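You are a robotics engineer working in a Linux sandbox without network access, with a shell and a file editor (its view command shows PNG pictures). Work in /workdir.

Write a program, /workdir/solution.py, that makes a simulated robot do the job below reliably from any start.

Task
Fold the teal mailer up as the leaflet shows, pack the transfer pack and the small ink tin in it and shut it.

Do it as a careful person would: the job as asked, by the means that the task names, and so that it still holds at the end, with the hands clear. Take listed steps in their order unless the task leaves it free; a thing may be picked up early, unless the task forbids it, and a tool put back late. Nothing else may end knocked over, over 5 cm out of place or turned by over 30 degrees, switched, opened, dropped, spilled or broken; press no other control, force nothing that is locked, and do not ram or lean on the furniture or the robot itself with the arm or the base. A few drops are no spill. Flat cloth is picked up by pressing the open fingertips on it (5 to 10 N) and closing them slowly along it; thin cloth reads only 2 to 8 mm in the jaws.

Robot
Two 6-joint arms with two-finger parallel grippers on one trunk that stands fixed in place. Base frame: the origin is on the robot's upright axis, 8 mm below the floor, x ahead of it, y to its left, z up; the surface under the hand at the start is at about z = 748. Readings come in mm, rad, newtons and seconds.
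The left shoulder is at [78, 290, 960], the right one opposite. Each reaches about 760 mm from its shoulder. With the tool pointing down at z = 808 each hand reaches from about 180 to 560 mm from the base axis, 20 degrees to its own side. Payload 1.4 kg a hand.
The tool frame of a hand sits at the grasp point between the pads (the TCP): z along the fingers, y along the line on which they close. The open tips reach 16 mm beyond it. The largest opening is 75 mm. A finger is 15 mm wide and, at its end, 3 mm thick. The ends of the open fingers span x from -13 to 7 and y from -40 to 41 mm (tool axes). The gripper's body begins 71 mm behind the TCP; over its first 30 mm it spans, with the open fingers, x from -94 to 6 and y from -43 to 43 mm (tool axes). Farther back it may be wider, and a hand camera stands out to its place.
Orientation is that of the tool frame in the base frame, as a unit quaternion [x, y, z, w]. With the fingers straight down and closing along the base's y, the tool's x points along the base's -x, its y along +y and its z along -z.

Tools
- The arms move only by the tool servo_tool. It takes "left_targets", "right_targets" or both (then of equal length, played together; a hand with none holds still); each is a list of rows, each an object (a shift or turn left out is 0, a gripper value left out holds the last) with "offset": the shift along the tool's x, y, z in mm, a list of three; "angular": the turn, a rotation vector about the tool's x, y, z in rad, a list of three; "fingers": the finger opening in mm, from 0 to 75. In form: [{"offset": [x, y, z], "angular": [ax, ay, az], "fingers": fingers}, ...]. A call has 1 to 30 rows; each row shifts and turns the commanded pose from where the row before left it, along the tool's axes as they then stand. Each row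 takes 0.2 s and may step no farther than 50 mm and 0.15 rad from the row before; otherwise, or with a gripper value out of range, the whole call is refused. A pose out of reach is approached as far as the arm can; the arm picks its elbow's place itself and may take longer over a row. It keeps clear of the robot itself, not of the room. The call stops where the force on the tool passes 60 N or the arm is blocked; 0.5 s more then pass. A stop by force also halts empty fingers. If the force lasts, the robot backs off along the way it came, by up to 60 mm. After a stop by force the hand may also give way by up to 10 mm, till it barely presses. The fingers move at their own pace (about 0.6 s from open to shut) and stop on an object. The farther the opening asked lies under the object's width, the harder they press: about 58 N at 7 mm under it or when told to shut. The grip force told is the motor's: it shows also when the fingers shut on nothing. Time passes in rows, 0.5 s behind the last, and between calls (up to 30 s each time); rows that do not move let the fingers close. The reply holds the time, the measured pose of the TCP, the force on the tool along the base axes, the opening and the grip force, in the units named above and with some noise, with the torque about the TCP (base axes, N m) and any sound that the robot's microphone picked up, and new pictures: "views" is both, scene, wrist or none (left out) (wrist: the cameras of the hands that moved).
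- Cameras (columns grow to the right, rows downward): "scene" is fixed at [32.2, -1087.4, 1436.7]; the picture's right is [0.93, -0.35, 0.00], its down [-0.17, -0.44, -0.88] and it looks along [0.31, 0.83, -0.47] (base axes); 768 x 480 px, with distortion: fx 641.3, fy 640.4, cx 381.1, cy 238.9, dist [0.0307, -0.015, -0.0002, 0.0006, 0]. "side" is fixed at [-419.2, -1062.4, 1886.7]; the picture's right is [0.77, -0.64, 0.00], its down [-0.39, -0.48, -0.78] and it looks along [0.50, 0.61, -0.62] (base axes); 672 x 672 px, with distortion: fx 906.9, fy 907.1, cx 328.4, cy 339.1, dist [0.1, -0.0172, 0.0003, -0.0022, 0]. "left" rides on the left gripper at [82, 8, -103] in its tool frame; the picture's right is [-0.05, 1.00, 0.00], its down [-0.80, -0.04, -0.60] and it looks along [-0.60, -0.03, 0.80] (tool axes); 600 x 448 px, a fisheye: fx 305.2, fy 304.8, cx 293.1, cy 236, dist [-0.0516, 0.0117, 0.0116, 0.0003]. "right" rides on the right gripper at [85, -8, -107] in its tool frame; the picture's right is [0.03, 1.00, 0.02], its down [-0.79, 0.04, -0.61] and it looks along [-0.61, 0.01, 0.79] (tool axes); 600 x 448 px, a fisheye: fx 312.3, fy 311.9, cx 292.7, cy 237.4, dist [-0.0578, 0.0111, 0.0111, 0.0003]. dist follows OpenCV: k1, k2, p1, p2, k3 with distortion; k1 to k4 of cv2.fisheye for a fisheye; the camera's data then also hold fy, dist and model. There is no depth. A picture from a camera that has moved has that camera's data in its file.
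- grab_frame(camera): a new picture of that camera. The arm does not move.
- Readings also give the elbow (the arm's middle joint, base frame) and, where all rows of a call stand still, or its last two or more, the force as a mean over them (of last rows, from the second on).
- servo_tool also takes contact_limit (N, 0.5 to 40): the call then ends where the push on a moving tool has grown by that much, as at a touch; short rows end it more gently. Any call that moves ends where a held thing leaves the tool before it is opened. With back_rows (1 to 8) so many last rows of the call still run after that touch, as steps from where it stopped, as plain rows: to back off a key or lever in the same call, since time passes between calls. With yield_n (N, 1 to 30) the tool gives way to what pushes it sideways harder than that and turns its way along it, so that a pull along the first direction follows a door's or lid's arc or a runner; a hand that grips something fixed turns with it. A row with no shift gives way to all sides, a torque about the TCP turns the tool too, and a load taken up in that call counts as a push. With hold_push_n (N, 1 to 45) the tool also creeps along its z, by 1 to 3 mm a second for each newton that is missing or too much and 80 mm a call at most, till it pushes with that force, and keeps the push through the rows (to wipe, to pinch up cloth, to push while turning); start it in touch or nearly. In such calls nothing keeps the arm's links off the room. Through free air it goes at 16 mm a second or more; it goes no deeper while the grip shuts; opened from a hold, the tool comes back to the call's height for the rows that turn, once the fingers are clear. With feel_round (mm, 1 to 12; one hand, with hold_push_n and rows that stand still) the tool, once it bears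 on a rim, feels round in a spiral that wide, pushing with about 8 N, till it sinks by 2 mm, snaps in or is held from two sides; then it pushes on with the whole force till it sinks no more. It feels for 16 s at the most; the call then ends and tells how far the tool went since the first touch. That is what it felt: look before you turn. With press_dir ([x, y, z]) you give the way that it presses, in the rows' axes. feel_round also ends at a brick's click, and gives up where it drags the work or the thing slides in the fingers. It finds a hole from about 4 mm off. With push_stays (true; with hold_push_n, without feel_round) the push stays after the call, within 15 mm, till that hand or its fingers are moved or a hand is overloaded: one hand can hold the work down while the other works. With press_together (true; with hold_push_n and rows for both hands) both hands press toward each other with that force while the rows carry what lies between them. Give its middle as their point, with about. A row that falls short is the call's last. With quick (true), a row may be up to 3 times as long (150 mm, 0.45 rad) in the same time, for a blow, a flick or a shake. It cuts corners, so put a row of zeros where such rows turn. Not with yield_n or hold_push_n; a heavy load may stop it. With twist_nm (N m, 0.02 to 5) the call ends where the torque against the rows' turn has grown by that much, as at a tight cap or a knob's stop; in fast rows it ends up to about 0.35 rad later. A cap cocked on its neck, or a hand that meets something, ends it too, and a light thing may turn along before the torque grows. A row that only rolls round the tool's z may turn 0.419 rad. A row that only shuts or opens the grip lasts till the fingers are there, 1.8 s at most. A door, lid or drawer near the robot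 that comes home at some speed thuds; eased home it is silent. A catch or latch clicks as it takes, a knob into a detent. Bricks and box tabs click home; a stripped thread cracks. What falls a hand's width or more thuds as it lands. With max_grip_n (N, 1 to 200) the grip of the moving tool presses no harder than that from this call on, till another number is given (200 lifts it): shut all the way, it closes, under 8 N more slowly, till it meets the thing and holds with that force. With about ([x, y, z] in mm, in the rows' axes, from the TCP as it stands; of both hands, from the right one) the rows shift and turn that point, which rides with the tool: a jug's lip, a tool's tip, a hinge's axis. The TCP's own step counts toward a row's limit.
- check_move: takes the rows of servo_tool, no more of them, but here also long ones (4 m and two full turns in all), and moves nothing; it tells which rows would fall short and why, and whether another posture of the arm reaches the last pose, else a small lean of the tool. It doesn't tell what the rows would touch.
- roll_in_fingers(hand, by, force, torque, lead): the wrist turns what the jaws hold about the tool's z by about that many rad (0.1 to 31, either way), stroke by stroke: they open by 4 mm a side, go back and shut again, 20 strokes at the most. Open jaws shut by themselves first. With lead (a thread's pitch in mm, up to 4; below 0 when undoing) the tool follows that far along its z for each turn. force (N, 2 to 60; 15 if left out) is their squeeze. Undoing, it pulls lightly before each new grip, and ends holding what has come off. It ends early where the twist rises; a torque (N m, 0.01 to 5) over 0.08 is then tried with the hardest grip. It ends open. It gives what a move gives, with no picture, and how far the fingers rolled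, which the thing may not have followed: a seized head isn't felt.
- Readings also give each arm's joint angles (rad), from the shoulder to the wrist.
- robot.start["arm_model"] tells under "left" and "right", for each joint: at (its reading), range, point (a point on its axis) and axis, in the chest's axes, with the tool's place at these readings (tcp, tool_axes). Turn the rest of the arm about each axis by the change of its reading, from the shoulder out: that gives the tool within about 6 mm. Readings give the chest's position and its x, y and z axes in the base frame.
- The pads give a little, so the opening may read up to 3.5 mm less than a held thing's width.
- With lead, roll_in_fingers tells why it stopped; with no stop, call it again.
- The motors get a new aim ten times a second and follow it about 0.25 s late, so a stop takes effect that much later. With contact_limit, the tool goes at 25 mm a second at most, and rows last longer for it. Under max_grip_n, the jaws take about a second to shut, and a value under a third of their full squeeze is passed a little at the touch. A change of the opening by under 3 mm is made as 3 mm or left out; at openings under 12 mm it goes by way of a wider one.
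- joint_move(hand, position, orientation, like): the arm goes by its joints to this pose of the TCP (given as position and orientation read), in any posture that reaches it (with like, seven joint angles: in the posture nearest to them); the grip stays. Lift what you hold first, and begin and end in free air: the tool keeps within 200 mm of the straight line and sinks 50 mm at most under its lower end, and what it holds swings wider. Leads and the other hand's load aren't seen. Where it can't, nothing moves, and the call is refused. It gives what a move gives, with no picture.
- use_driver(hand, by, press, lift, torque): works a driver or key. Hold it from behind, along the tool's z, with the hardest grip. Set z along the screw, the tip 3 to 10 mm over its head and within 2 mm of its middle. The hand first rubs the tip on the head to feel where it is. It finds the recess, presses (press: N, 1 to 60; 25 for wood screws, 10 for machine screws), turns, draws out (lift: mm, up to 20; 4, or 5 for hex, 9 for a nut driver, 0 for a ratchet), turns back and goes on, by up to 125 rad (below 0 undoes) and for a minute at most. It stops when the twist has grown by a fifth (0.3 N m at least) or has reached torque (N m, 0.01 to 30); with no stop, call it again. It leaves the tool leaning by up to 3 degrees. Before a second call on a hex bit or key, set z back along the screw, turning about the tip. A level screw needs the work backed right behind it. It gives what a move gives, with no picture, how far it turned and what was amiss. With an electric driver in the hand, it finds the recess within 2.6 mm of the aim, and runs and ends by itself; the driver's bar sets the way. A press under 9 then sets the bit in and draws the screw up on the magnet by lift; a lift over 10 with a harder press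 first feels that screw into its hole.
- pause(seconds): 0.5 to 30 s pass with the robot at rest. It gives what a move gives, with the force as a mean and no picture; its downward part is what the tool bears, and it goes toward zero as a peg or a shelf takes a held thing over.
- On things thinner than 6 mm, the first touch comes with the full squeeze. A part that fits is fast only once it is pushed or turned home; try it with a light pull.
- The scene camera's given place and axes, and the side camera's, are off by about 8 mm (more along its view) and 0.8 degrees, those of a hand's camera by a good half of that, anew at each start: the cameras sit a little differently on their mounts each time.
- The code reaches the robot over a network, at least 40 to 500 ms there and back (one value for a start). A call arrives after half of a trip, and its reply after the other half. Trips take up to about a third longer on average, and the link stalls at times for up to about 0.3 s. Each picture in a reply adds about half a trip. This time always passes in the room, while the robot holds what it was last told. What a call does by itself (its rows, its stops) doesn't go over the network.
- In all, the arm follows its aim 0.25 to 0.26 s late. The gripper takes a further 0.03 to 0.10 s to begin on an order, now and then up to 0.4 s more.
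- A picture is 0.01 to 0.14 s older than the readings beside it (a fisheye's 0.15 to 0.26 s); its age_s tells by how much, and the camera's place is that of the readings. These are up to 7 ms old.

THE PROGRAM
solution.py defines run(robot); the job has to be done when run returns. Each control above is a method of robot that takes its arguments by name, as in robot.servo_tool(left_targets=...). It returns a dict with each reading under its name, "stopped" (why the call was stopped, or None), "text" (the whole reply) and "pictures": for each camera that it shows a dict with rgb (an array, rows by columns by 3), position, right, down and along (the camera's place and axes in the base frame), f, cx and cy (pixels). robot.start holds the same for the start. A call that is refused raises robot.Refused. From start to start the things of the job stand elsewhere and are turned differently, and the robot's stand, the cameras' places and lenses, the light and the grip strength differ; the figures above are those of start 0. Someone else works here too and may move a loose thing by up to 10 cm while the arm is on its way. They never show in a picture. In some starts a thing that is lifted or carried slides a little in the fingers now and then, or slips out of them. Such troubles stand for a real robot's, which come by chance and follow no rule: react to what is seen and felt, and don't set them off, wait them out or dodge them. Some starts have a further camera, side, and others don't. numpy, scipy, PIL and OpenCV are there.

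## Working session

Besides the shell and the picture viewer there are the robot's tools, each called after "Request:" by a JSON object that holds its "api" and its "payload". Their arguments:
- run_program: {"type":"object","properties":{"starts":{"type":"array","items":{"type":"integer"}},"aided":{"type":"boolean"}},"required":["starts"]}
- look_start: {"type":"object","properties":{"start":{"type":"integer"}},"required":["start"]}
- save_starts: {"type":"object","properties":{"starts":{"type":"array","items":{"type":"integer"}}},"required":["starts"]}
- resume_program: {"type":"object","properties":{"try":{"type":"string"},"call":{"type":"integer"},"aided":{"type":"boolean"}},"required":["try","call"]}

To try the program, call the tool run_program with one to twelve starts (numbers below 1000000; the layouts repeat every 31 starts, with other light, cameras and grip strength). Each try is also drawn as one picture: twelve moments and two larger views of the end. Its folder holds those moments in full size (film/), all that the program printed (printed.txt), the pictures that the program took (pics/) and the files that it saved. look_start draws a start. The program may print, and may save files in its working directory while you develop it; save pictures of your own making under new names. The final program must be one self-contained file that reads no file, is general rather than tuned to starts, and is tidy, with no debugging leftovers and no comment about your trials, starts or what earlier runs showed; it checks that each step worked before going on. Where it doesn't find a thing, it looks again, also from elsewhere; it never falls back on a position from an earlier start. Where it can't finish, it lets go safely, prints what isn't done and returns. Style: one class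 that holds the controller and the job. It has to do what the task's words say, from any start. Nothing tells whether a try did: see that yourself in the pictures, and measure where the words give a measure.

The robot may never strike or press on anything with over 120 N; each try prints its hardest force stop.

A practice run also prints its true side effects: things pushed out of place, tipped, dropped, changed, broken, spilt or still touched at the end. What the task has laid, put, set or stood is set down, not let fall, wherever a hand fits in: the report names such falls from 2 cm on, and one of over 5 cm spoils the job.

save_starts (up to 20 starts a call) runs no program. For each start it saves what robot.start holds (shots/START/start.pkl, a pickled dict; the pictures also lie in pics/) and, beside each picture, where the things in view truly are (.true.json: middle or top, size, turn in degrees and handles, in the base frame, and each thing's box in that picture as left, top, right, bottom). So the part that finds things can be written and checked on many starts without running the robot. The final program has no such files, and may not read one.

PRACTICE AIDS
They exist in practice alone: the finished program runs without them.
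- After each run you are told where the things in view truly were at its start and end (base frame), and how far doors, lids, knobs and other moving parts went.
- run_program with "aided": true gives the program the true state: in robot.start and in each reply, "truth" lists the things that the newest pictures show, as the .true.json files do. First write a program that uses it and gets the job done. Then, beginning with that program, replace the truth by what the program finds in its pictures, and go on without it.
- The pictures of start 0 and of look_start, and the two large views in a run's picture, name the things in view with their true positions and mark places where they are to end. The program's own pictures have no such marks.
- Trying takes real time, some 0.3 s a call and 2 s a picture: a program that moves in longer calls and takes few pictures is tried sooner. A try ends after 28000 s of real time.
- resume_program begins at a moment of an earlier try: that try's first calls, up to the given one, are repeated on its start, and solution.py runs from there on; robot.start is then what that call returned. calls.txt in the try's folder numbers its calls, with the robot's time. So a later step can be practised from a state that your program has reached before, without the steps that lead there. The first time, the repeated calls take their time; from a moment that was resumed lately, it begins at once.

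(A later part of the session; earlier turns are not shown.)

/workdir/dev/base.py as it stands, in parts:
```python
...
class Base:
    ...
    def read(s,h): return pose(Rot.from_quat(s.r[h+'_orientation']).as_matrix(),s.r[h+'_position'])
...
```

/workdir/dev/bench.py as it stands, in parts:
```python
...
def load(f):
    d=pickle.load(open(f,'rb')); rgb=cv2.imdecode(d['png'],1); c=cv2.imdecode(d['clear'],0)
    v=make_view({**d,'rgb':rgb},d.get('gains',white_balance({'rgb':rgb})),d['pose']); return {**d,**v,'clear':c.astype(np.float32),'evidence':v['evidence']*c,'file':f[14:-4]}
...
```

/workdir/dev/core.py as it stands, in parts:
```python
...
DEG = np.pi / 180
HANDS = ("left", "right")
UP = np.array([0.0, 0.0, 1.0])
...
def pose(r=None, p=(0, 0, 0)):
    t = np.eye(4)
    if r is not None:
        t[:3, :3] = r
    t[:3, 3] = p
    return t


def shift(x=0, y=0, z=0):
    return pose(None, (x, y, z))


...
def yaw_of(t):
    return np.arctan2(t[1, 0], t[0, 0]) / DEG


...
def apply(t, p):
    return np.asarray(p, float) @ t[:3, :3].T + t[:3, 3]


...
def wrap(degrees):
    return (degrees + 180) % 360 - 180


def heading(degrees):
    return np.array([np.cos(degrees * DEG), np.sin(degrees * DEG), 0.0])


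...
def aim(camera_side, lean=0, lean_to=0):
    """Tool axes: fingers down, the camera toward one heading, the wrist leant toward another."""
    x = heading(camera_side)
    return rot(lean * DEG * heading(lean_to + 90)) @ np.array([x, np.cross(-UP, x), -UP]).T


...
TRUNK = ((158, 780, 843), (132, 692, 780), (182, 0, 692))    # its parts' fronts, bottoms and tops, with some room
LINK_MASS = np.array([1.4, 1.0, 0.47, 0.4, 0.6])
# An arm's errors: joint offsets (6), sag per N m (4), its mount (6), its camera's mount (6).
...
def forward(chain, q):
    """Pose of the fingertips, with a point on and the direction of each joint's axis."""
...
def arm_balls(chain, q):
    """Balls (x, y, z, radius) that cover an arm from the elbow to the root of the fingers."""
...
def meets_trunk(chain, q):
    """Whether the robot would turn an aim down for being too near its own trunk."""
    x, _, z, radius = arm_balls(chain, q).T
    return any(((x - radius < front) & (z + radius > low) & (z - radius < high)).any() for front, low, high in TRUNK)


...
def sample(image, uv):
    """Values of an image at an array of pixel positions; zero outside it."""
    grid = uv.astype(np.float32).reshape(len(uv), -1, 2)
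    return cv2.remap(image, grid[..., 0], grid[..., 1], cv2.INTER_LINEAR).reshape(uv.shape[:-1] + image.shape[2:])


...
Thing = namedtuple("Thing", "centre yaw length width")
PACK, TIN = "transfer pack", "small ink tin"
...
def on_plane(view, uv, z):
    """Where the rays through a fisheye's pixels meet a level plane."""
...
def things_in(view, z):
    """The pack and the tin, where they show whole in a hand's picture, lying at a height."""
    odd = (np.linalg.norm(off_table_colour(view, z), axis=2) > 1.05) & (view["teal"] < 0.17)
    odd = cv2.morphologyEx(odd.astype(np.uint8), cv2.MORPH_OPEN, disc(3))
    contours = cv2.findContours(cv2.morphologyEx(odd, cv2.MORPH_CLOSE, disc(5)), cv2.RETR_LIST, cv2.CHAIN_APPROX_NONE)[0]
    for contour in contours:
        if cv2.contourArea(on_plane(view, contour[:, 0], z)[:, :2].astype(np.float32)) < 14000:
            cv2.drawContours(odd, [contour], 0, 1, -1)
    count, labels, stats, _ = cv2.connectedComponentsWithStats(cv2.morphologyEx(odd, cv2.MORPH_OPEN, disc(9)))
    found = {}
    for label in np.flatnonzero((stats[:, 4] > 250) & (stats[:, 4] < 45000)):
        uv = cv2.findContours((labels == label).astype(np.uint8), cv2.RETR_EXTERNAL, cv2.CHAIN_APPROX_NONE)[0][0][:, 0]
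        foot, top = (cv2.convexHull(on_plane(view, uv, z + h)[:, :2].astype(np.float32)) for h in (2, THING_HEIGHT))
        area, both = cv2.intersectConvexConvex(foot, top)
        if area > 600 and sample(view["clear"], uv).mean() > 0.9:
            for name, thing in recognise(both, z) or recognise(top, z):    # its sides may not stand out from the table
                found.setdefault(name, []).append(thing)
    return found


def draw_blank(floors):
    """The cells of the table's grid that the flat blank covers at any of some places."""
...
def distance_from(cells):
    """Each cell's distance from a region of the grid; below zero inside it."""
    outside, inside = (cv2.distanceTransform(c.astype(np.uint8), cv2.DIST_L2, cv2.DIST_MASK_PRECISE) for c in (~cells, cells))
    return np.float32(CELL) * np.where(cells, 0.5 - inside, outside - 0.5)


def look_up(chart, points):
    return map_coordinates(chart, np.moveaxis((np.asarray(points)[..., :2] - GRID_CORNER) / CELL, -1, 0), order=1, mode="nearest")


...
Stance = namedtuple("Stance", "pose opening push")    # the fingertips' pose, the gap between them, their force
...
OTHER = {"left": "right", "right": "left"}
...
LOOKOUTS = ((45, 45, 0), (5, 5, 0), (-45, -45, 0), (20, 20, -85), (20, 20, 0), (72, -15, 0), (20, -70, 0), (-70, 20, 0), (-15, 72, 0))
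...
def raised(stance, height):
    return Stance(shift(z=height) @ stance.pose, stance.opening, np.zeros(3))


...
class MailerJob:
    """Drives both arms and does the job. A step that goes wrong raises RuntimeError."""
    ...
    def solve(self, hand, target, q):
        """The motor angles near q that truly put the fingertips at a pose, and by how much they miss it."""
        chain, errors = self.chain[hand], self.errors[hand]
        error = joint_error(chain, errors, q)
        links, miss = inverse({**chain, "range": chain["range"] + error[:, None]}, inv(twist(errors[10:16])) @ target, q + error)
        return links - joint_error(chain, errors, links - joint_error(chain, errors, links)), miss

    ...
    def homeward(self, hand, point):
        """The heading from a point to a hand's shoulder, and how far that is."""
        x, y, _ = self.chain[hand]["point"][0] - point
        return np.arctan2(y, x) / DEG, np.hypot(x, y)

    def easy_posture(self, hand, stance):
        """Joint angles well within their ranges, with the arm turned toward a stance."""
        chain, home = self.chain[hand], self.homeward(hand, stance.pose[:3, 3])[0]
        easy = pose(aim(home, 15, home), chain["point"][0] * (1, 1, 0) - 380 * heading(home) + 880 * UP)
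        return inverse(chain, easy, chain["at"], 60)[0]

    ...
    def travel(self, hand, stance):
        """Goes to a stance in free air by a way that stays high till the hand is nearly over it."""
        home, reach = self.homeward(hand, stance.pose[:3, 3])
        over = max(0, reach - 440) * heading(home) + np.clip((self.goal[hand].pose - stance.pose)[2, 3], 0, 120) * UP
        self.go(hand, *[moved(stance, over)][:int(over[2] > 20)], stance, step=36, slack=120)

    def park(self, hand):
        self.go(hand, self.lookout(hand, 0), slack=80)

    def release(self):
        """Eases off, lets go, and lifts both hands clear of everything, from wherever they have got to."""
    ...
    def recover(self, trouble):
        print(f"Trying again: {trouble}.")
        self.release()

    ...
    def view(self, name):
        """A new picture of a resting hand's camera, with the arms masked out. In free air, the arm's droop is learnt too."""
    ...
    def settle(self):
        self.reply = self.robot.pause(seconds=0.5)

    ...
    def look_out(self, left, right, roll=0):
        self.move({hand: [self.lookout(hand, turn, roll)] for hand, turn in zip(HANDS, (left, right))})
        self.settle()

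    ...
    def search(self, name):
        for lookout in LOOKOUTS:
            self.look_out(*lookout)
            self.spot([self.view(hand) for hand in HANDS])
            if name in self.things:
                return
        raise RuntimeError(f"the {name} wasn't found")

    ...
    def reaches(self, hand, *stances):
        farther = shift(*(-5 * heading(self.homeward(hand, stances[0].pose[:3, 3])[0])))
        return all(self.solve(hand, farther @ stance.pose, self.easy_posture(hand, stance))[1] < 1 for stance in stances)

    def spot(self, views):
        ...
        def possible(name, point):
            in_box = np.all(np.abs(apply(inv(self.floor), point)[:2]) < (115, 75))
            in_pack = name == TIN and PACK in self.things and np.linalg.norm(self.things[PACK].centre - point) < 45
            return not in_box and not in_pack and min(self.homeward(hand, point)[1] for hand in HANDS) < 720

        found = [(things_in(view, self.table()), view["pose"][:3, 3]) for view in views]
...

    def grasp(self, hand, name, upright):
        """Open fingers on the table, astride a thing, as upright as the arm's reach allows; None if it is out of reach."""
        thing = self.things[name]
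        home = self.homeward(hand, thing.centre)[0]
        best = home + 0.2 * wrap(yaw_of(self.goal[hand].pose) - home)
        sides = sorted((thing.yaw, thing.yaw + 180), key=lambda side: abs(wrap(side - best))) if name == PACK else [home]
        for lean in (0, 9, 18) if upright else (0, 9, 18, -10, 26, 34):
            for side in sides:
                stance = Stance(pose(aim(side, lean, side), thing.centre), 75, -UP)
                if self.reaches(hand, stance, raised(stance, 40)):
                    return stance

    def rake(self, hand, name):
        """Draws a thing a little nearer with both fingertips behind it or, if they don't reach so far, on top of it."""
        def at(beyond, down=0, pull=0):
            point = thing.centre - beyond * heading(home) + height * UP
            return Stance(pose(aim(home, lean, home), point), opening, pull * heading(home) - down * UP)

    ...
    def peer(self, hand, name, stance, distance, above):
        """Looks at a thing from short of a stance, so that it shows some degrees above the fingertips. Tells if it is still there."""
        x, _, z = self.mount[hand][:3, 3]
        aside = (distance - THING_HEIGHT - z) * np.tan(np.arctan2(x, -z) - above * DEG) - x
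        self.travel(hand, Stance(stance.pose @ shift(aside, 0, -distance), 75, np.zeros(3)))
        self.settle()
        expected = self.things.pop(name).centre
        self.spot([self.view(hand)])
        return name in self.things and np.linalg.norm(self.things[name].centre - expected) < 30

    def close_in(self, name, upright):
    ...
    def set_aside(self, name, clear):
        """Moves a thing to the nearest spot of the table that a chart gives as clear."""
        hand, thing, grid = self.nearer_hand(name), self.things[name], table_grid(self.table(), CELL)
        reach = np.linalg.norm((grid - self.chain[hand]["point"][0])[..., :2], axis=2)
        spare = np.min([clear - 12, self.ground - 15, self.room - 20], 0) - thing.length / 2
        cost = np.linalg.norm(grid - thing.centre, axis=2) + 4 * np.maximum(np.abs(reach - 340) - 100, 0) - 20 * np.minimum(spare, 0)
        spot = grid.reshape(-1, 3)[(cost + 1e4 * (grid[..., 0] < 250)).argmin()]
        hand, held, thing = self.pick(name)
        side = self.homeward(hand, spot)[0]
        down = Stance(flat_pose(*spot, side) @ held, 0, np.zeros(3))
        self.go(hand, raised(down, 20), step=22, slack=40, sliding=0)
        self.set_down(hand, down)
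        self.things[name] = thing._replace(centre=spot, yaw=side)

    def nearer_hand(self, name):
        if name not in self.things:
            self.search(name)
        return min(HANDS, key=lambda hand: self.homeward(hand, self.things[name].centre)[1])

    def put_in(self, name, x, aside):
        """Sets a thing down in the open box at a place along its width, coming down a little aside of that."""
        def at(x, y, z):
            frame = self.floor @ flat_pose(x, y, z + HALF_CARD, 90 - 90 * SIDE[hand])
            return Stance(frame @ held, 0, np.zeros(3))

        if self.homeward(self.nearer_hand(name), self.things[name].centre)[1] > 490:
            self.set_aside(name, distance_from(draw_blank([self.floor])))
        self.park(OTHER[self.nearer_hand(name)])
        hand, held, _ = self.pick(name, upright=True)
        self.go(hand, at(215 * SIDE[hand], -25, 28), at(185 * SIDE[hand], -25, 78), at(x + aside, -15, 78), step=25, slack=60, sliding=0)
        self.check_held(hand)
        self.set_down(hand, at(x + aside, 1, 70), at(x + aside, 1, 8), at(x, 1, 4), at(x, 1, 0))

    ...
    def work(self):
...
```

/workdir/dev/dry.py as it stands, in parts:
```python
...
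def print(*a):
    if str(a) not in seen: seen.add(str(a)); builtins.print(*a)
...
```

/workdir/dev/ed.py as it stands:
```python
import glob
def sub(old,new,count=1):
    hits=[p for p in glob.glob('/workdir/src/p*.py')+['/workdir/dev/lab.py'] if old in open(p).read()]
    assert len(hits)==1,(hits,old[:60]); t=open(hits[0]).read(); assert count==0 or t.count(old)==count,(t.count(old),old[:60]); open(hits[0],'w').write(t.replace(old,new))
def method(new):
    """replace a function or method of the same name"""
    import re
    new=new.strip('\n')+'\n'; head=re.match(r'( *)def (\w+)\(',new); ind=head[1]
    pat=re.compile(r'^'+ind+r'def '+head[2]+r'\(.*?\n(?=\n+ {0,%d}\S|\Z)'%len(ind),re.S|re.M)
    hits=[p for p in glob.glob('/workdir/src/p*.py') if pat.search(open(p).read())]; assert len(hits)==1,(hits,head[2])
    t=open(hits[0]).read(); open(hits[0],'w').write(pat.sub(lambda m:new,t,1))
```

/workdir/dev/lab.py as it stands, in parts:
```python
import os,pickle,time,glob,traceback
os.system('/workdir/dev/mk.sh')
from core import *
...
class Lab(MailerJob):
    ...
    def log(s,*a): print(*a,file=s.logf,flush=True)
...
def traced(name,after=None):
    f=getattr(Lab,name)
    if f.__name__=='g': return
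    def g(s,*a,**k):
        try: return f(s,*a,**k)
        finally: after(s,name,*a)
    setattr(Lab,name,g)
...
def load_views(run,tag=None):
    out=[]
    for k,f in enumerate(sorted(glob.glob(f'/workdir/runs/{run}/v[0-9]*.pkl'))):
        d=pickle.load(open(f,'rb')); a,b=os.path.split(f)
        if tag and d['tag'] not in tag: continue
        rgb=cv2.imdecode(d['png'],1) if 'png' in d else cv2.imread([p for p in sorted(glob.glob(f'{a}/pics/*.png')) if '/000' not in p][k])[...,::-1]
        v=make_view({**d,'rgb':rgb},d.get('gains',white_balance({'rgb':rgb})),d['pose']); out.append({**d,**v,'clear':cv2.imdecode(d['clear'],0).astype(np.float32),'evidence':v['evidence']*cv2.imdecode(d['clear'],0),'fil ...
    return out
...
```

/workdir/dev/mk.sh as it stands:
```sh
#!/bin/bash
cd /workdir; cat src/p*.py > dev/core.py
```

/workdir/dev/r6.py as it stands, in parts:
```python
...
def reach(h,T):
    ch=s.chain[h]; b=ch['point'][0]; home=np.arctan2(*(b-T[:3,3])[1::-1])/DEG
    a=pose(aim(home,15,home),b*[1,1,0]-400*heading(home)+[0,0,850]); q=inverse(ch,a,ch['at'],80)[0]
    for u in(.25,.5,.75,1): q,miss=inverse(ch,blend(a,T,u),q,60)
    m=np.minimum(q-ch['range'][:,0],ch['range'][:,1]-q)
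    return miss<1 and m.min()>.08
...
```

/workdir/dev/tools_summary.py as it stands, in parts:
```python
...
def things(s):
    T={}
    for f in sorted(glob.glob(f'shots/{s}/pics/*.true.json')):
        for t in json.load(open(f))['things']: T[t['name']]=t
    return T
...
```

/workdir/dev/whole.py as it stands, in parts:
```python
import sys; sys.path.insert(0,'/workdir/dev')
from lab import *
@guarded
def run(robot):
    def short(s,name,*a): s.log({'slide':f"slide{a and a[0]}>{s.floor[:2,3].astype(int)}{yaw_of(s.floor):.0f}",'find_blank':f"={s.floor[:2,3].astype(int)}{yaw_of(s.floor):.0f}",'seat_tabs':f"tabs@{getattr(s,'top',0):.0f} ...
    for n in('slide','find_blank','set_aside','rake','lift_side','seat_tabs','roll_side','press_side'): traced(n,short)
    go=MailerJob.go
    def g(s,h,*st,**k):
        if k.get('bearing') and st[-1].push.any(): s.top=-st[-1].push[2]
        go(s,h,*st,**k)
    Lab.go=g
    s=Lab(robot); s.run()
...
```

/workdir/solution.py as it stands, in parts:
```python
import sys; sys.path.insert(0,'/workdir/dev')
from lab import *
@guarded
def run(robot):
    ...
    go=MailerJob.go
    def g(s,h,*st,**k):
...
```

```bash
cd /workdir; cat > /tmp/e.py <<'EOF'
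import sys; sys.path.insert(0,'/workdir/dev')
from ed import *
sub('''    found = {}
    for label in np.flatnonzero(''','''    found, warmth = {}, (view["rgb"][..., 0] - view["rgb"][..., 2]) / (view["rgb"].sum(-1) + 20)
    for label in np.flatnonzero(''')
sub('''        if area > 600 and sample(view["clear"], uv).mean() > 0.9:''','''        if area > 600 and sample(view["clear"], uv).mean() > 0.9 and np.percentile(warmth[labels == label], 95) > 0.085:''')
sub('''            return not in_box and not in_pack and min(self.homeward(hand, point)[1] for hand in HANDS) < 720
''','''            off_table = self.ground is not None and look_up(self.ground, [point])[0] < -40
            elsewhere = name in self.things and np.linalg.norm(self.things[name].centre - point) > 160
            return not (in_box or in_pack or off_table or elsewhere) and min(self.homeward(hand, point)[1] for hand in HANDS) < 720
''')
method('''
    def grasp(self, hand, name, upright):
        """Open fingers on the table, astride a thing, as upright as the arm's reach allows; None if it is out of reach."""
        def awkward(side):
            camera = thing.centre + 110 * heading(side)
            cramped = max(0, 150 - self.homeward(hand, camera)[1], 205 - 0.4 * camera[0] - 0.6 * thing.centre[0])
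            return abs(wrap(side - home)) + 0.2 * abs(wrap(side - yaw_of(self.goal[hand].pose))) + 5 * cramped

        thing = self.things[name]
        home = self.homeward(hand, thing.centre)[0]
        sides = sorted((thing.yaw, thing.yaw + 180) if name == PACK else home + np.arange(-100, 101, 25), key=awkward)
        for lean in (0, 9, 18, -9) if upright else (0, 9, 18, -10, 26, 34):
            for side in sides:
                stance = Stance(pose(aim(side, lean, side), thing.centre), 75, -UP)
                if self.reaches(hand, stance, raised(stance, 40)):
                    return stance
''')
sub('''        self.travel(hand, Stance(stance.pose @ shift(aside, 0, -distance), 75, np.zeros(3)))
        self.settle()
        expected = self.things.pop(name).centre
''','''        expected = self.things.pop(name).centre
        self.travel(hand, Stance(stance.pose @ shift(aside, 0, -distance), 75, np.zeros(3)))
        self.settle()
''')
sub('''        for lookout in LOOKOUTS:
            self.look_out(*lookout)
''','''        for lookout in LOOKOUTS:
            try:
                self.look_out(*lookout)
            except self.failures as trouble:
                self.recover(trouble)
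''')
sub('''(0, 9, 18, -9) if upright''','''(0, 9, 18) if upright''')
EOF
python3 /tmp/e.py; cat dev/dry.py | head -80
cat > /tmp/g.py <<'EOF'
import sys,json; sys.path.insert(0,'/workdir/dev')
from lab import *
class R:
    Refused=ValueError
for n in range(31):
    r=R(); r.start=pickle.load(open(f'/workdir/shots/{n}/start.pkl','rb')); s=MailerJob(r); T={}
    for f in glob.glob(f'/workdir/shots/{n}/pics/*.true.json')+glob.glob(f'/workdir/shots/{n}/*.true.json'):
        j=json.load(open(f)); j=j if isinstance(j,list) else j.get('things',j)
        T.update({t['name']:t for t in j})
    o=[]
    for k,h,L in((PACK,'left',(104,55)),(TIN,'right',(54,54))):
        if k not in T: o.append('-'); continue
        t=T[k]; c=np.array(t['centre'],float); c[2]-=9; s.things[k]=Thing(c,t['yaw'],*L)
        st=s.grasp(h,k,True); home,reach=s.homeward(h,c)
        if reach>330 and c[0]>300: continue
        if not st: o.append(f'{k[-3:]} none'); continue
        far=Stance(st.pose@shift(25,0,-125),75,np.zeros(3)); D=[]
        for x in(far,st):
            q=s.solve(h,x.pose,s.easy_posture(h,x))[0]; _,p,_=forward(s.chain[h],q); b=arm_balls(s.chain[h],q)[-1,:3]
            D.append((int(min(np.linalg.norm(p[1]+u*(p[2]-p[1])-b) for u in np.linspace(0,1,30))),meets_trunk(s.chain[h],q)))
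        o.append(f"{k[-3:]}{c[:2].round()} r{reach:.0f} side{wrap(yaw_of(st.pose)-home):.0f} q6={q[5]:.1f} {D}")
    if o: print(n,*o)
print(s.chain['left']['range'])
EOF
cd /tmp; python3 g.py
```

```text
"""dry run of solution.py on a perfect robot without physics: reach, row limits, arm clearance, names"""
import sys,runpy,symtable,builtins,os
os.makedirs('/tmp/dry',exist_ok=True); os.chdir('/tmp/dry')
import lab
from lab import *
def names(t,G):
    for sy in t.get_symbols():
        if t.get_name()!='top' and sy.is_global() and sy.is_referenced() and sy.get_name() not in G and not hasattr(builtins,sy.get_name()): print('UNDEFINED',sy.get_name(),'in',t.get_name())
    for c in t.get_children(): names(c,G)
names(symtable.symtable(open('/workdir/dev/core.py').read(),'c','exec'),vars(lab))
class Fake:
    Refused=ValueError
    start=pickle.load(open('/workdir/shots/8/start.pkl','rb'))
    def servo_tool(s,**k):
        for h in HANDS:
            for r in k.get(h+'_targets',[]):
                if np.linalg.norm(r.get('offset',0))>50 or np.linalg.norm(r.get('angular',0))>.15: print('ROW TOO LONG',h,r)
        return s.pause()
    def pause(s,**k):
        L=s.lab; r=dict(L.reply); r['stopped']=None
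        for h in HANDS:
            T=forward(L.chain[h],L.aimed[h])[0]@inv(TIP); r[h+'_position']=T[:3,3]; r[h+'_orientation']=Rotation.from_matrix(T[:3,:3]).as_quat()
            r[h+'_joint angles']=np.insert(L.aimed[h],2,0); r[h+'_gripper_width']=max(2*any(f.name in('pinch','lift_front','raise_back','fold_side','bring_back') for f in traceback.extract_stack()),L.goal[h].opening); r['heard']='click, click'; r[h+'_grasp_force']=3
        return r
    joint_move=pause
    def grab_frame(s,camera): return s.start
BN=['fore']*7+['wrist']+['rail']*6+['body']*3+['cam']*3
F=Fake(); init=Lab.__init__
def i2(s,*a,**k): init(s,*a,**k); sight(s,'left'); F.lab=s; s.card=(6,); s.worst=999; s.dry=True; s.warn=''
Lab.__init__=i2; plan=Lab.plan
def p2(s,h,st,slack,b):
    q=s.aimed[h]
    for x in st:
        q2,miss=s.solve(h,x.pose,q)
        if miss>slack: print('UNREACH',h,apply(inv(s.floor),x.pose[:3,3]),np.round(inverse(s.chain[h],x.pose,q)[0],2).tolist()); break
        q=q2; t,pp,ax=forward(s.chain[h],q); A=arm_balls(s.chain[h],q+np.cross(ax,t[:3,3]-pp)@x.push/STIFFNESS)
        sh=np.minimum(155-A[:,0]+A[:,3],842-A[:,2]+A[:,3])
        if sh.max()>0: s.warn=f'SHELF {BN[sh.argmax()]} {sh.max():.0f}'
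        if (arm_balls(s.chain[h],q)@[0,0,1,-1]<s.floor[2,3]+5).any(): s.warn='TABLE'
        A0=arm_balls(s.chain[h],inverse(s.chain[h],x.pose,q)[0])
        for n,t in panel_poses(s.floor,s.angles).items():
            p=apply(inv(t),A0[:,:3]); ol=PANELS[n][3].astype(np.float32)
            d=np.hypot([max(0,-cv2.pointPolygonTest(ol,(float(a),float(b)),True)) for a,b in p[:,:2]],p[:,2])-1.5-A0[:,3]
            if d.min()<s.card[0]: s.card=(round(d.min()),h,BN[d.argmin()],n)
        s.balls[h].append((A,A0))
    return plan(s,h,st,slack,b)
Lab.plan=p2
def pl(s,plans,o):
    r=MailerJob.play(s,plans,o); s.reply=F.pause(); return r
Lab.play=pl
seen=set()
def print(*a):
    if str(a) not in seen: seen.add(str(a)); builtins.print(*a)
def pk(s,tag,*a,**k):
    if s.worst<25: print(tag,'arms',round(s.worst),*s.pair)
    if s.warn: print(tag,s.warn)
    if len(s.card)>1: print(tag,'card',*s.card)
    s.card=(6,); s.worst=999; s.warn=''
def mv(s,*a,**k):
    s.balls={h:[[arm_balls(s.chain[h],inverse(s.chain[h],p,s.aimed[h])[0]) for p in(s.command[h],s.goal[h].pose)]] for h in HANDS}
    MailerJob.move(s,*a,**k)
    for i in range(1,max(map(len,s.balls.values()))):
      for m in 0,1:
        A,B=(b[min(i,len(b)-1)][m] for b in s.balls.values()); D=np.linalg.norm(A[:,None,:3]-B[None,:,:3],axis=2)-A[:,None,3]-B[None,:,3]
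        if D.min()<s.worst: s.worst=D.min(); s.pair=[BN[i] for i in np.unravel_index(D.argmin(),D.shape)]+['true']*m
    f=[f for f in traceback.extract_stack() if f.name not in('mv','go','g','run','_run_code','_run_module_code','run_path','<module>','<lambda>','attempt','_attempt','work')]; pk(s,'>'.join(x.name for x in f)+f':{traceback.extract_stack()[-2].lineno if not f else f[-1].lineno}')
Lab.move=mv; Lab.peek=pk; Lab.cheat=lambda s:None

import json,core
def layout(n):
    T={}
    for f in glob.glob(f'/workdir/shots/{n}/pics/*.true.json'): T.update({t['name']:t for t in json.load(open(f))['things']})
    return T
def sight(s,h,anew=False):
    if s.floor is None: s.truth=T; s.floor=s.true_floor(); s.world=np.eye(4)
    s.sightings.append((h,)); return True
def spot(s,v):
    if not hasattr(s,'mem'): s.mem={n:Thing(np.r_[T[n]['centre'][:2],s.table()],T[n]['yaw'],*T[n]['size'][:2]) for n in(PACK,TIN)}
    s.mem.update(s.things); s.things.update(s.mem)
def chart(v,M,th):
0 tin[ 297. -306.] r237 side25 q6=-0.4 [(122, False), (162, False)]
1 ack[320. 368.] r269 side-71 q6=-1.1 [(236, False), (254, False)] tin[ 298. -359.] r245 side25 q6=-0.4 [(128, False), (173, False)]
2 ack[340. 450.] r317 side-90 q6=-1.4 [(307, False), (321, False)]
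5 ack[348. 388.] r301 side85 q6=1.3 [(286, False), (298, False)] tin[ 290. -232.] r240 side-25 q6=0.4 [(124, False), (165, False)]
6 ack[304. 322.] r245 side-17 q6=-0.3 [(117, False), (167, False)]
8 ack[332. 269.] r274 side-10 q6=-0.2 [(134, False), (188, False)] tin[ 333. -390.] r287 side0 q6=0.0 [(141, False), (197, False)]
10 ack[363. 369.] r311 side-73 q6=-1.1 [(267, False), (288, False)]
11 ack[378. 256.] r321 side-78 q6=-1.2 [(283, False), (302, False)] tin[ 340. -373.] r289 side0 q6=-0.0 [(141, False), (196, False)]
13 ack[305. 381.] r258 side82 q6=1.3 [(250, False), (262, False)]
15 ack[359. 434.] r328 side-77 q6=-1.2 [(285, False), (306, False)]
17 ack[318. 235.] r266 side-46 q6=-0.7 [(182, False), (214, False)] tin[ 336. -408.] r296 side0 q6=-0.0 [(147, False), (203, False)]
19 ack[373. 394.] r327 side86 q6=1.4 [(303, False), (320, False)]
20 tin[ 340. -474.] r329 side0 q6=0.0 [(167, False), (222, False)]
21 tin[ 376. -254.] r319 side0 q6=0.0 [(162, False), (218, False)]
23 tin[ 339. -465.] r324 side0 q6=0.0 [(167, False), (227, False)]
24 ack[315. 322.] r256 side69 q6=1.1 [(223, False), (241, False)]
25 ack[360. 315.] r300 side12 q6=0.2 [(154, False), (208, False)] tin[ 235. -468.] r242 side-25 q6=0.4 [(126, False), (169, False)]
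26 tin[ 198. -432.] r191 side-50 q6=0.7 [(136, False), (165, True)]
27 tin[ 199. -648.] r375 side-25 q6=0.4 [(206, False), (257, True)]
28 tin[ 381. -309.] r321 side0 q6=0.0 [(162, False), (218, False)]
29 tin[ 289. -470.] r285 side0 q6=0.0 [(140, False), (199, False)]
30 tin[ 369. -302.] r309 side0 q6=-0.0 [(155, False), (211, False)]
[[-2.5  3. ]
 [-1.5  2. ]
 [ 0.5  3. ]
 [-1.5  1.5]
 [ 0.1  3.1]
 [-2.   2. ]]
```

```bash
cd /workdir; cat > dev/r8.py <<'EOF'
import sys; sys.path.insert(0,'/workdir/dev')
from lab import *
@guarded
def run(robot):
    s=Lab(robot,open('/workdir/dev/from.txt').read().strip())
    for n in('set_aside','rake','search','peer'): traced(n,lambda s,name,*a: s.log(name,*[t.centre[:2].round() for t in s.things.values()]))
    try: s.work()
    finally: s.release()
EOF
python3 dev/dry.py 26 25 0 2>&1 | grep -v "card\|SHELF\|arms 2" | tail; cp dev/r8.py solution.py; echo 135_start26/c476 > dev/from.txt
```

```text
Trying again: the right hand can't reach [ 198. -432.  764.].
The mailer is folded, packed and shut.
KeyError('teal mailer lid') '' [('run', 13)]
The mailer is folded, packed and shut.
KeyError('teal mailer tuck flap') '' [('run', 13)]
0 The mailer is folded, packed and shut.
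dry done
```

Request:
{"api": "resume_program", "payload": {"try": "135_start26", "call": 476, "aided": true}}

```text
start 26: the program ran to its end; ended at 1067 s after 204 calls; force stops 0; side effects: none; picture: runs/136_start26/film.png
truly, at the start (base frame, mm): teal mailer middle [305.0, -17.0, 735.0], turned -81.0 degrees; transfer pack middle [411.0, 226.0, 742.0], turned -10.0 degrees; teal mailer inside top [309.0, -17.0, 736.0], turned -81.0 degrees; small ink tin middle [198.0, -432.0, 743.0], turned 26.0 degrees; teal mailer right wall top middle [332.0, -185.0, 735.0], turned to 0.0 degrees (shut 90.0, open 0.0); teal mailer right inner wall middle [338.0, -219.0, 735.0], turned to 0.0 degrees (shut 90.0, open 0.0); teal mailer right outer wall middle [327.0, -151.0, 735.0], turned to 0.0 degrees (shut 90.0, open 0.0); teal mailer left outer wall middle [283.0, 116.0, 735.0], turned to 0.0 degrees (shut 90.0, open 0.0); teal mailer left front ear middle [194.0, 94.0, 735.0], turned to -0.0 degrees (shut 90.0, open 0.0); teal mailer front wall middle [213.0, -32.0, 735.0], turned to 0.0 degrees (shut 90.0, open 0.0); teal mailer left wall top middle [277.0, 150.0, 735.0], turned to 0.0 degrees (shut 90.0, open 0.0); teal mailer right back ear middle [416.0, -128.0, 735.0], turned to 0.0 degrees (shut 90.0, open 0.0); teal mailer right front ear middle [235.0, -158.0, 735.0], turned to -0.0 degrees (shut 90.0, open 0.0); teal mailer left back ear middle [375.0, 123.0, 735.0], turned to 0.0 degrees (shut 90.0, open 0.0); teal mailer back wall middle [397.0, -2.0, 735.0], turned to -0.0 degrees (shut 90.0, open 0.0); teal mailer left inner wall middle [272.0, 184.0, 735.0], turned to 0.0 degrees (shut 90.0, open 0.0)
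truly, at the end (base frame, mm): teal mailer middle [413.0, -13.0, 735.0], turned -87.0 degrees; transfer pack middle [409.0, 16.0, 745.0], turned -87.0 degrees; teal mailer inside top [417.0, -12.0, 736.0], turned -87.0 degrees; small ink tin middle [198.0, -432.0, 743.0], turned 26.0 degrees; teal mailer left wall top middle [407.0, 87.0, 798.0], turned to 89.9 degrees (shut 90.0, open 0.0); teal mailer right wall top middle [419.0, -113.0, 798.0], turned to 85.5 degrees (shut 90.0, open 0.0); teal mailer left lid wing middle [496.0, 82.0, 858.0], turned to 94.9 degrees (shut 90.0, open 0.0); teal mailer right front ear middle [384.0, -115.0, 766.0], turned to 89.5 degrees (shut 90.0, open 0.0); teal mailer right lid wing middle [506.0, -98.0, 858.0], turned to 93.5 degrees (shut 90.0, open 0.0); teal mailer left front ear middle [373.0, 85.0, 766.0], turned to 89.5 degrees (shut 90.0, open 0.0); teal mailer left outer wall middle [407.0, 91.0, 767.0], turned to 89.6 degrees (shut 90.0, open 0.0); teal mailer right outer wall middle [419.0, -116.0, 767.0], turned to 89.6 degrees (shut 90.0, open 0.0); teal mailer right inner wall middle [418.0, -109.0, 768.0], turned to 93.8 degrees (shut 90.0, open 0.0); teal mailer left inner wall middle [407.0, 84.0, 767.0], turned to 89.5 degrees (shut 90.0, open 0.0); teal mailer left back ear middle [442.0, 89.0, 766.0], turned to 89.5 degrees (shut 90.0, open 0.0); teal mailer right back ear middle [453.0, -111.0, 766.0], turned to 89.5 degrees (shut 90.0, open 0.0)
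truly, parts that move: teal mailer right wall top turns from 90 (shut) to 0 (open) degrees: 0 at the start, 0 to 87.5 on the way, 85.5 at the end; teal mailer right inner wall turns from 90 (shut) to 0 (open) degrees: 0 at the start, 0 to 119.3 on the way, 93.8 at the end; teal mailer right outer wall turns from 90 (shut) to 0 (open) degrees: 0 at the start, 0 to 90.4 on the way, 89.6 at the end; teal mailer left outer wall turns from 90 (shut) to 0 (open) degrees: 0 at the start, 0 to 90.4 on the way, 89.6 at the end; teal mailer left front ear turns from 90 (shut) to 0 (open) degrees: -0 at the start, -73 to 160.8 on the way, 89.5 at the end; teal mailer front wall turns from 90 (shut) to 0 (open) degrees: 0 at the start, 0 to 159.6 on the way, 89 at the end; teal mailer left wall top turns from 90 (shut) to 0 (open) degrees: 0 at the start, 0 to 98.6 on the way, 89.9 at the end; teal mailer right back ear turns from 90 (shut) to 0 (open) degrees: 0 at the start, 0 to 172 on the way, 89.5 at the end
Trying again: the transfer pack wasn't found.
Trying again: a move was cut short (right hand out of reach, approached as far as the arm can: row 2 (row 2: the arm would meet the robot's body; short by 30.0 mm and 0.017 rad)).
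Trying again: a move was cut short (right hand out of reach, approached as far as the arm can: row 2 (row 2: the arm would meet the robot's body; short by 32.0 mm and 0.017 rad)).
Trying again: a move was cut short (right hand out of reach, approached as far as the arm can: row 2 (row 2: the arm would meet the robot's body; short by 31.0 mm and 0.017 rad)).
Trying again: a move was cut short (right hand out of reach, approached as far as the arm can: row 2 (row 2: the arm would meet the robot's body; short by 30.0 mm and 0.017 rad)).
SystemError('too many troubles') RuntimeError("a move was cut short (right hand out of reach, approached as far as the arm can: row 2 (row 2: the arm would meet the robot's body; shor [('run', 7), ('work', 1964), ('_attempt', 129), ('attempt', 1948), ('pack', 1902), ('_attempt', 129), ('attempt', 1953), ('_recover', 133)]
```

```bash
cd /workdir; ./S 1
```

```text
## 136_start26 >pack pack >put_in pack search [194 -429] TROUBLE 512 the pack wasn't found ['put_in:1343', 'nearer_hand:1334', 'search:1141'] f@522 B=89 F=89 lid=-43 Lbe=90 Lfe=90 Lo=90 Lt=90 Li=90 Lw=95 Rbe=90 Rfe=90 Ro=90 Rt=86 Ri=94 Rw=94 | box[2 6] f@526 filled 7584 [-29 -2 10] [407 -237 8] >pack tin >put_in tin peer [193 -433] KEY R hand out of reach, approached as far as the arm can row 2 (row 2: the arm would meet the robot's body; short by 30.0 mm and 0.017 rad) peer TROUBLE 535 a move was cut short (R hand out of reach, approached as far as the arm can: row 2 (row 2: the arm would meet the robot's body; short by 30.0 mm a ['put_in:1346', 'pick:1272', 'close_in:1264', 'peer:1247', 'travel:1007'] f@545 | box[2 6] f@549 filled 7712 [-29 -2 10] [407 -237 8] >put_in tin search [195 -427] peer [193 -433] KEY R hand out of reach, approached as far as the arm can row 2 (row 2: the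 arm would meet the robot's body; short by 32.0 mm and 0.017 rad) peer TROUBLE 570 a move was cut short (R hand out of reach, approached as far as the arm can: row 2 (row 2: the arm would meet the robot's body; short by 32.0 mm a ['put_in:1346', 'pick:1272', 'close_in:1264', 'peer:1247', 'travel:1007'] f@580 | box[2 6] f@584 filled 7824 [-29 -2 10] [407 -237 8] >put_in tin search [195 -427] peer [193 -433] KEY R hand out of reach, approached as far as the arm can row 2 (row 2: the arm would meet the robot's body; short by 31.0 mm and 0.017 rad) peer TROUBLE 605 a move was cut short (R hand out of reach, approached
SystemError('too many troubles') RuntimeError("a move was cut short (right hand out of reach, approached as far as the arm can: row 2 (row 2: the arm would meet the robot's body; shor [('run', 7), ('work', 1964), ('_attempt', 129), ('attempt', 1948), ('pack', 1902), ('_attempt', 129), ('attempt', 1953), ('_recover', 133)] 
```

```bash
cd /workdir; ls runs/136_start26 | head -30; ls runs/136_start26/film; grep -n "" runs/136_start26/calls.txt | sed -n '50,62p' | cut -c1-250
```

```text
c522.pkl
c526.pkl
c530.pkl
c545.pkl
c549.pkl
c580.pkl
c584.pkl
c615.pkl
c619.pkl
c650.pkl
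c654.pkl
calls.txt
film
film.png
log.txt
pics
printed.txt
solution.py
v479_left.pkl
v480_right.pkl
v483_left.pkl
v484_right.pkl
v487_left.pkl
v488_right.pkl
v491_left.pkl
v492_right.pkl
v495_left.pkl
v496_right.pkl
v499_left.pkl
v500_right.pkl
00_0s.png
01_39s.png
02_72s.png
03_123s.png
04_182s.png
05_252s.png
06_354s.png
07_495s.png
08_644s.png
09_797s.png
10_934s.png
11_1067s.png
50:50 72.8 s grab_frame
51:51 75.4 s servo_tool
52:52 78.3 s servo_tool
53:53 79.5 s pause
54:54 79.6 s grab_frame
55:55 82.1 s servo_tool
56:56 83.2 s pause
57:57 83.4 s grab_frame
58:58 85.9 s servo_tool
59:59 87.1 s pause
60:60 87.2 s grab_frame
61:61 90.3 s servo_tool
62:62 91.5 s pause
```

```bash
cd /workdir; python3 - <<'EOF'
import cv2,numpy as np,glob
a=cv2.imread('runs/136_start26/film/03_123s.png'); print(a.shape)
import sys; sys.path.insert(0,'/workdir/dev')
from lab import *
V=load_views('136_start26',('peer',)); v=V[0]; print(v['file'],v['joints'],v['tip'][:3,3],v['pose'][:3,3])
b=np.clip(v['rgb'][...,::-1],0,255).astype(np.uint8)
h=480; cv2.imwrite('v/a.png',np.hstack([cv2.resize(x,(int(x.shape[1]*h/x.shape[0]),h)) for x in(a,b)]))
EOF
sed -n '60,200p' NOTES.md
```

```text
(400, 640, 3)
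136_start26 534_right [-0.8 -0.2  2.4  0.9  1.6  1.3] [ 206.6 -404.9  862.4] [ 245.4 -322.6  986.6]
```

View /workdir/v/a.png

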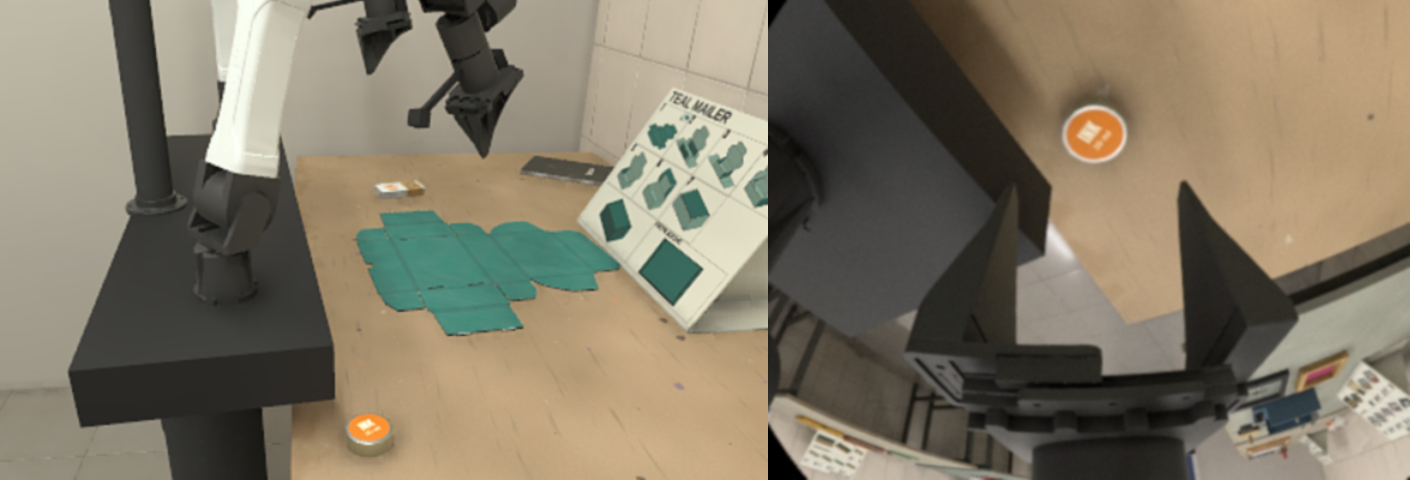

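```bash
cd /workdir; cat > /tmp/e.py <<'EOF'
import sys; sys.path.insert(0,'/workdir/dev')
from ed import *
method('''
    def cramped(self, hand, stance):
        """By how much the hand's camera would come too near the arm, or too far over the trunk's shelf, on its way down to a stance."""
        (x, y, _), camera = stance.pose[:3, 3], apply(stance.pose, (110, 0, -245))
        over_shelf = max(205 - 0.4 * camera[0] - 0.6 * x, 185 - apply(stance.pose, HAND_BODY)[:, 0].min()) * (abs(y) < 560)
        return max(0, 105 - self.homeward(hand, camera)[1], over_shelf)

    def grasp(self, hand, name, upright):
        """Open fingers on the table, astride a thing, as upright as the arm's reach and the trunk allow; None if it is out of reach."""
        thing = self.things[name]
        home = self.homeward(hand, thing.centre)[0]
        best = home + 0.2 * wrap(yaw_of(self.goal[hand].pose) - home)
        sides = sorted((thing.yaw, thing.yaw + 180), key=lambda side: abs(wrap(side - best))) if name == PACK else [home]
        stances = [Stance(pose(aim(side, lean, side), thing.centre), 75, -UP)
                   for lean in ((0, 9, 18) if upright else (0, 9, 18, -10, 26, 34, -22)) for side in sides]
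        return min((stance for stance in stances if self.reaches(hand, stance, raised(stance, 40))),
                   key=lambda stance: self.cramped(hand, stance), default=None)
'''.replace("def cramped","def grasp",1))
sub('''    def grasp(self, hand, stance):''','''    def cramped(self, hand, stance):''')
sub('''LINK_MASS =''','''HAND_BODY = np.array([(x, y, -87.0) for x in (10, -94) for y in (-55, 55)])    # its corners next to the fingers
LINK_MASS =''')
sub('''        if self.homeward(self.nearer_hand(name), self.things[name].centre)[1] > 490:
            self.set_aside(name, distance_from(draw_blank([self.floor])))
        self.park(OTHER[self.nearer_hand(name)])
''','''        hand = self.nearer_hand(name)
        stance = self.grasp(hand, name, upright=True)
        if not stance or self.cramped(hand, stance) > 5 or self.homeward(hand, self.things[name].centre)[1] > 490:
            self.set_aside(name, distance_from(draw_blank([self.floor])))
        self.park(OTHER[self.nearer_hand(name)])
''')
sub("(grid[..., 0] < 250)","(grid[..., 0] < 270)")
EOF
python3 /tmp/e.py
cat > /tmp/g.py <<'EOF'
import sys,json; sys.path.insert(0,'/workdir/dev')
from lab import *
v=load_views('136_start26',('peer',))[0]
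print([on_plane(v,np.array([[263.,175]]),z) for z in(825,835,845)],[on_plane(v,np.array([[260.,236]]),z) for z in(775,785,795)])
class R:
    Refused=ValueError
for n in range(31):
    r=R(); r.start=pickle.load(open(f'/workdir/shots/{n}/start.pkl','rb')); s=MailerJob(r); T={}
    for f in glob.glob(f'/workdir/shots/{n}/pics/*.true.json'): T.update({t['name']:t for t in json.load(open(f))['things']})
    o=[]
    for k,h,L in((PACK,'left',(104,55)),(TIN,'right',(54,54))):
        if k not in T: o.append('-'); continue
        t=T[k]; c=np.array(t['centre'],float); c[2]-=9; s.things[k]=Thing(c,t['yaw'],*L); home,reach=s.homeward(h,c)
        S=[s.grasp(h,k,u) for u in(True,False)]
        if S[0] and s.cramped(h,S[0])==0 and S[0].pose[2,2]<-.999 : continue
        o.append(f"{k[-3:]}{c[:2].round()} r{reach:.0f}")
        for st in S: o.append(f"(side{wrap(yaw_of(st.pose)-home):.0f} lean{-np.arcsin(st.pose[2,0])/DEG:.0f} c{s.cramped(h,st):.0f})" if st else 'none')
    if o: print(n,*o)
EOF
cd /tmp; python3 g.py; cd /workdir; cp dev/whole.py solution.py;  python3 dev/dry.py 26 25 27 2>&1 | grep -v "card\|SHELF\|arms 2" | tail
```

```text
[array([[ 170.4, -415.1,  825. ]]), array([[ 175. , -409.4,  835. ]]), array([[ 179.6, -403.7,  845. ]])] [array([[ 103.5, -503.9,  775. ]]), array([[ 110.2, -495.3,  785. ]]), array([[ 116.9, -486.8,  795. ]])]
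12 tin[ 559. -481.] r531 (side0 lean18 c0) (side0 lean18 c0)
14 ack[537. 193.] r489 (side-40 lean9 c0) (side-40 lean9 c0)
15 tin[ 537. -493.] r515 (side0 lean9 c0) (side0 lean9 c0)
20 ack[614. 258.] r555 none none
24 tin[ 613. -361.] r556 (side0 lean18 c0) (side0 lean18 c0)
25 tin[ 235. -468.] r242 (side0 lean-0 c2) (side0 lean-10 c0)
26 tin[ 198. -432.] r191 (side0 lean-0 c39) (side0 lean-22 c10)
The mailer is folded, packed and shut.
KeyError('teal mailer lid') '' [('run', 13)]
The mailer is folded, packed and shut.
KeyError('teal mailer tuck flap') '' [('run', 13)]
The mailer is folded, packed and shut.
KeyError('teal mailer lid') '' [('run', 13)]
dry done
```

```bash
cd /workdir; sed -i 's/^    try: s.work()/    s.packed.add(PACK)\n    try: s.work()/' dev/r8.py; cp dev/r8.py solution.py
```

```text
(no output)
```

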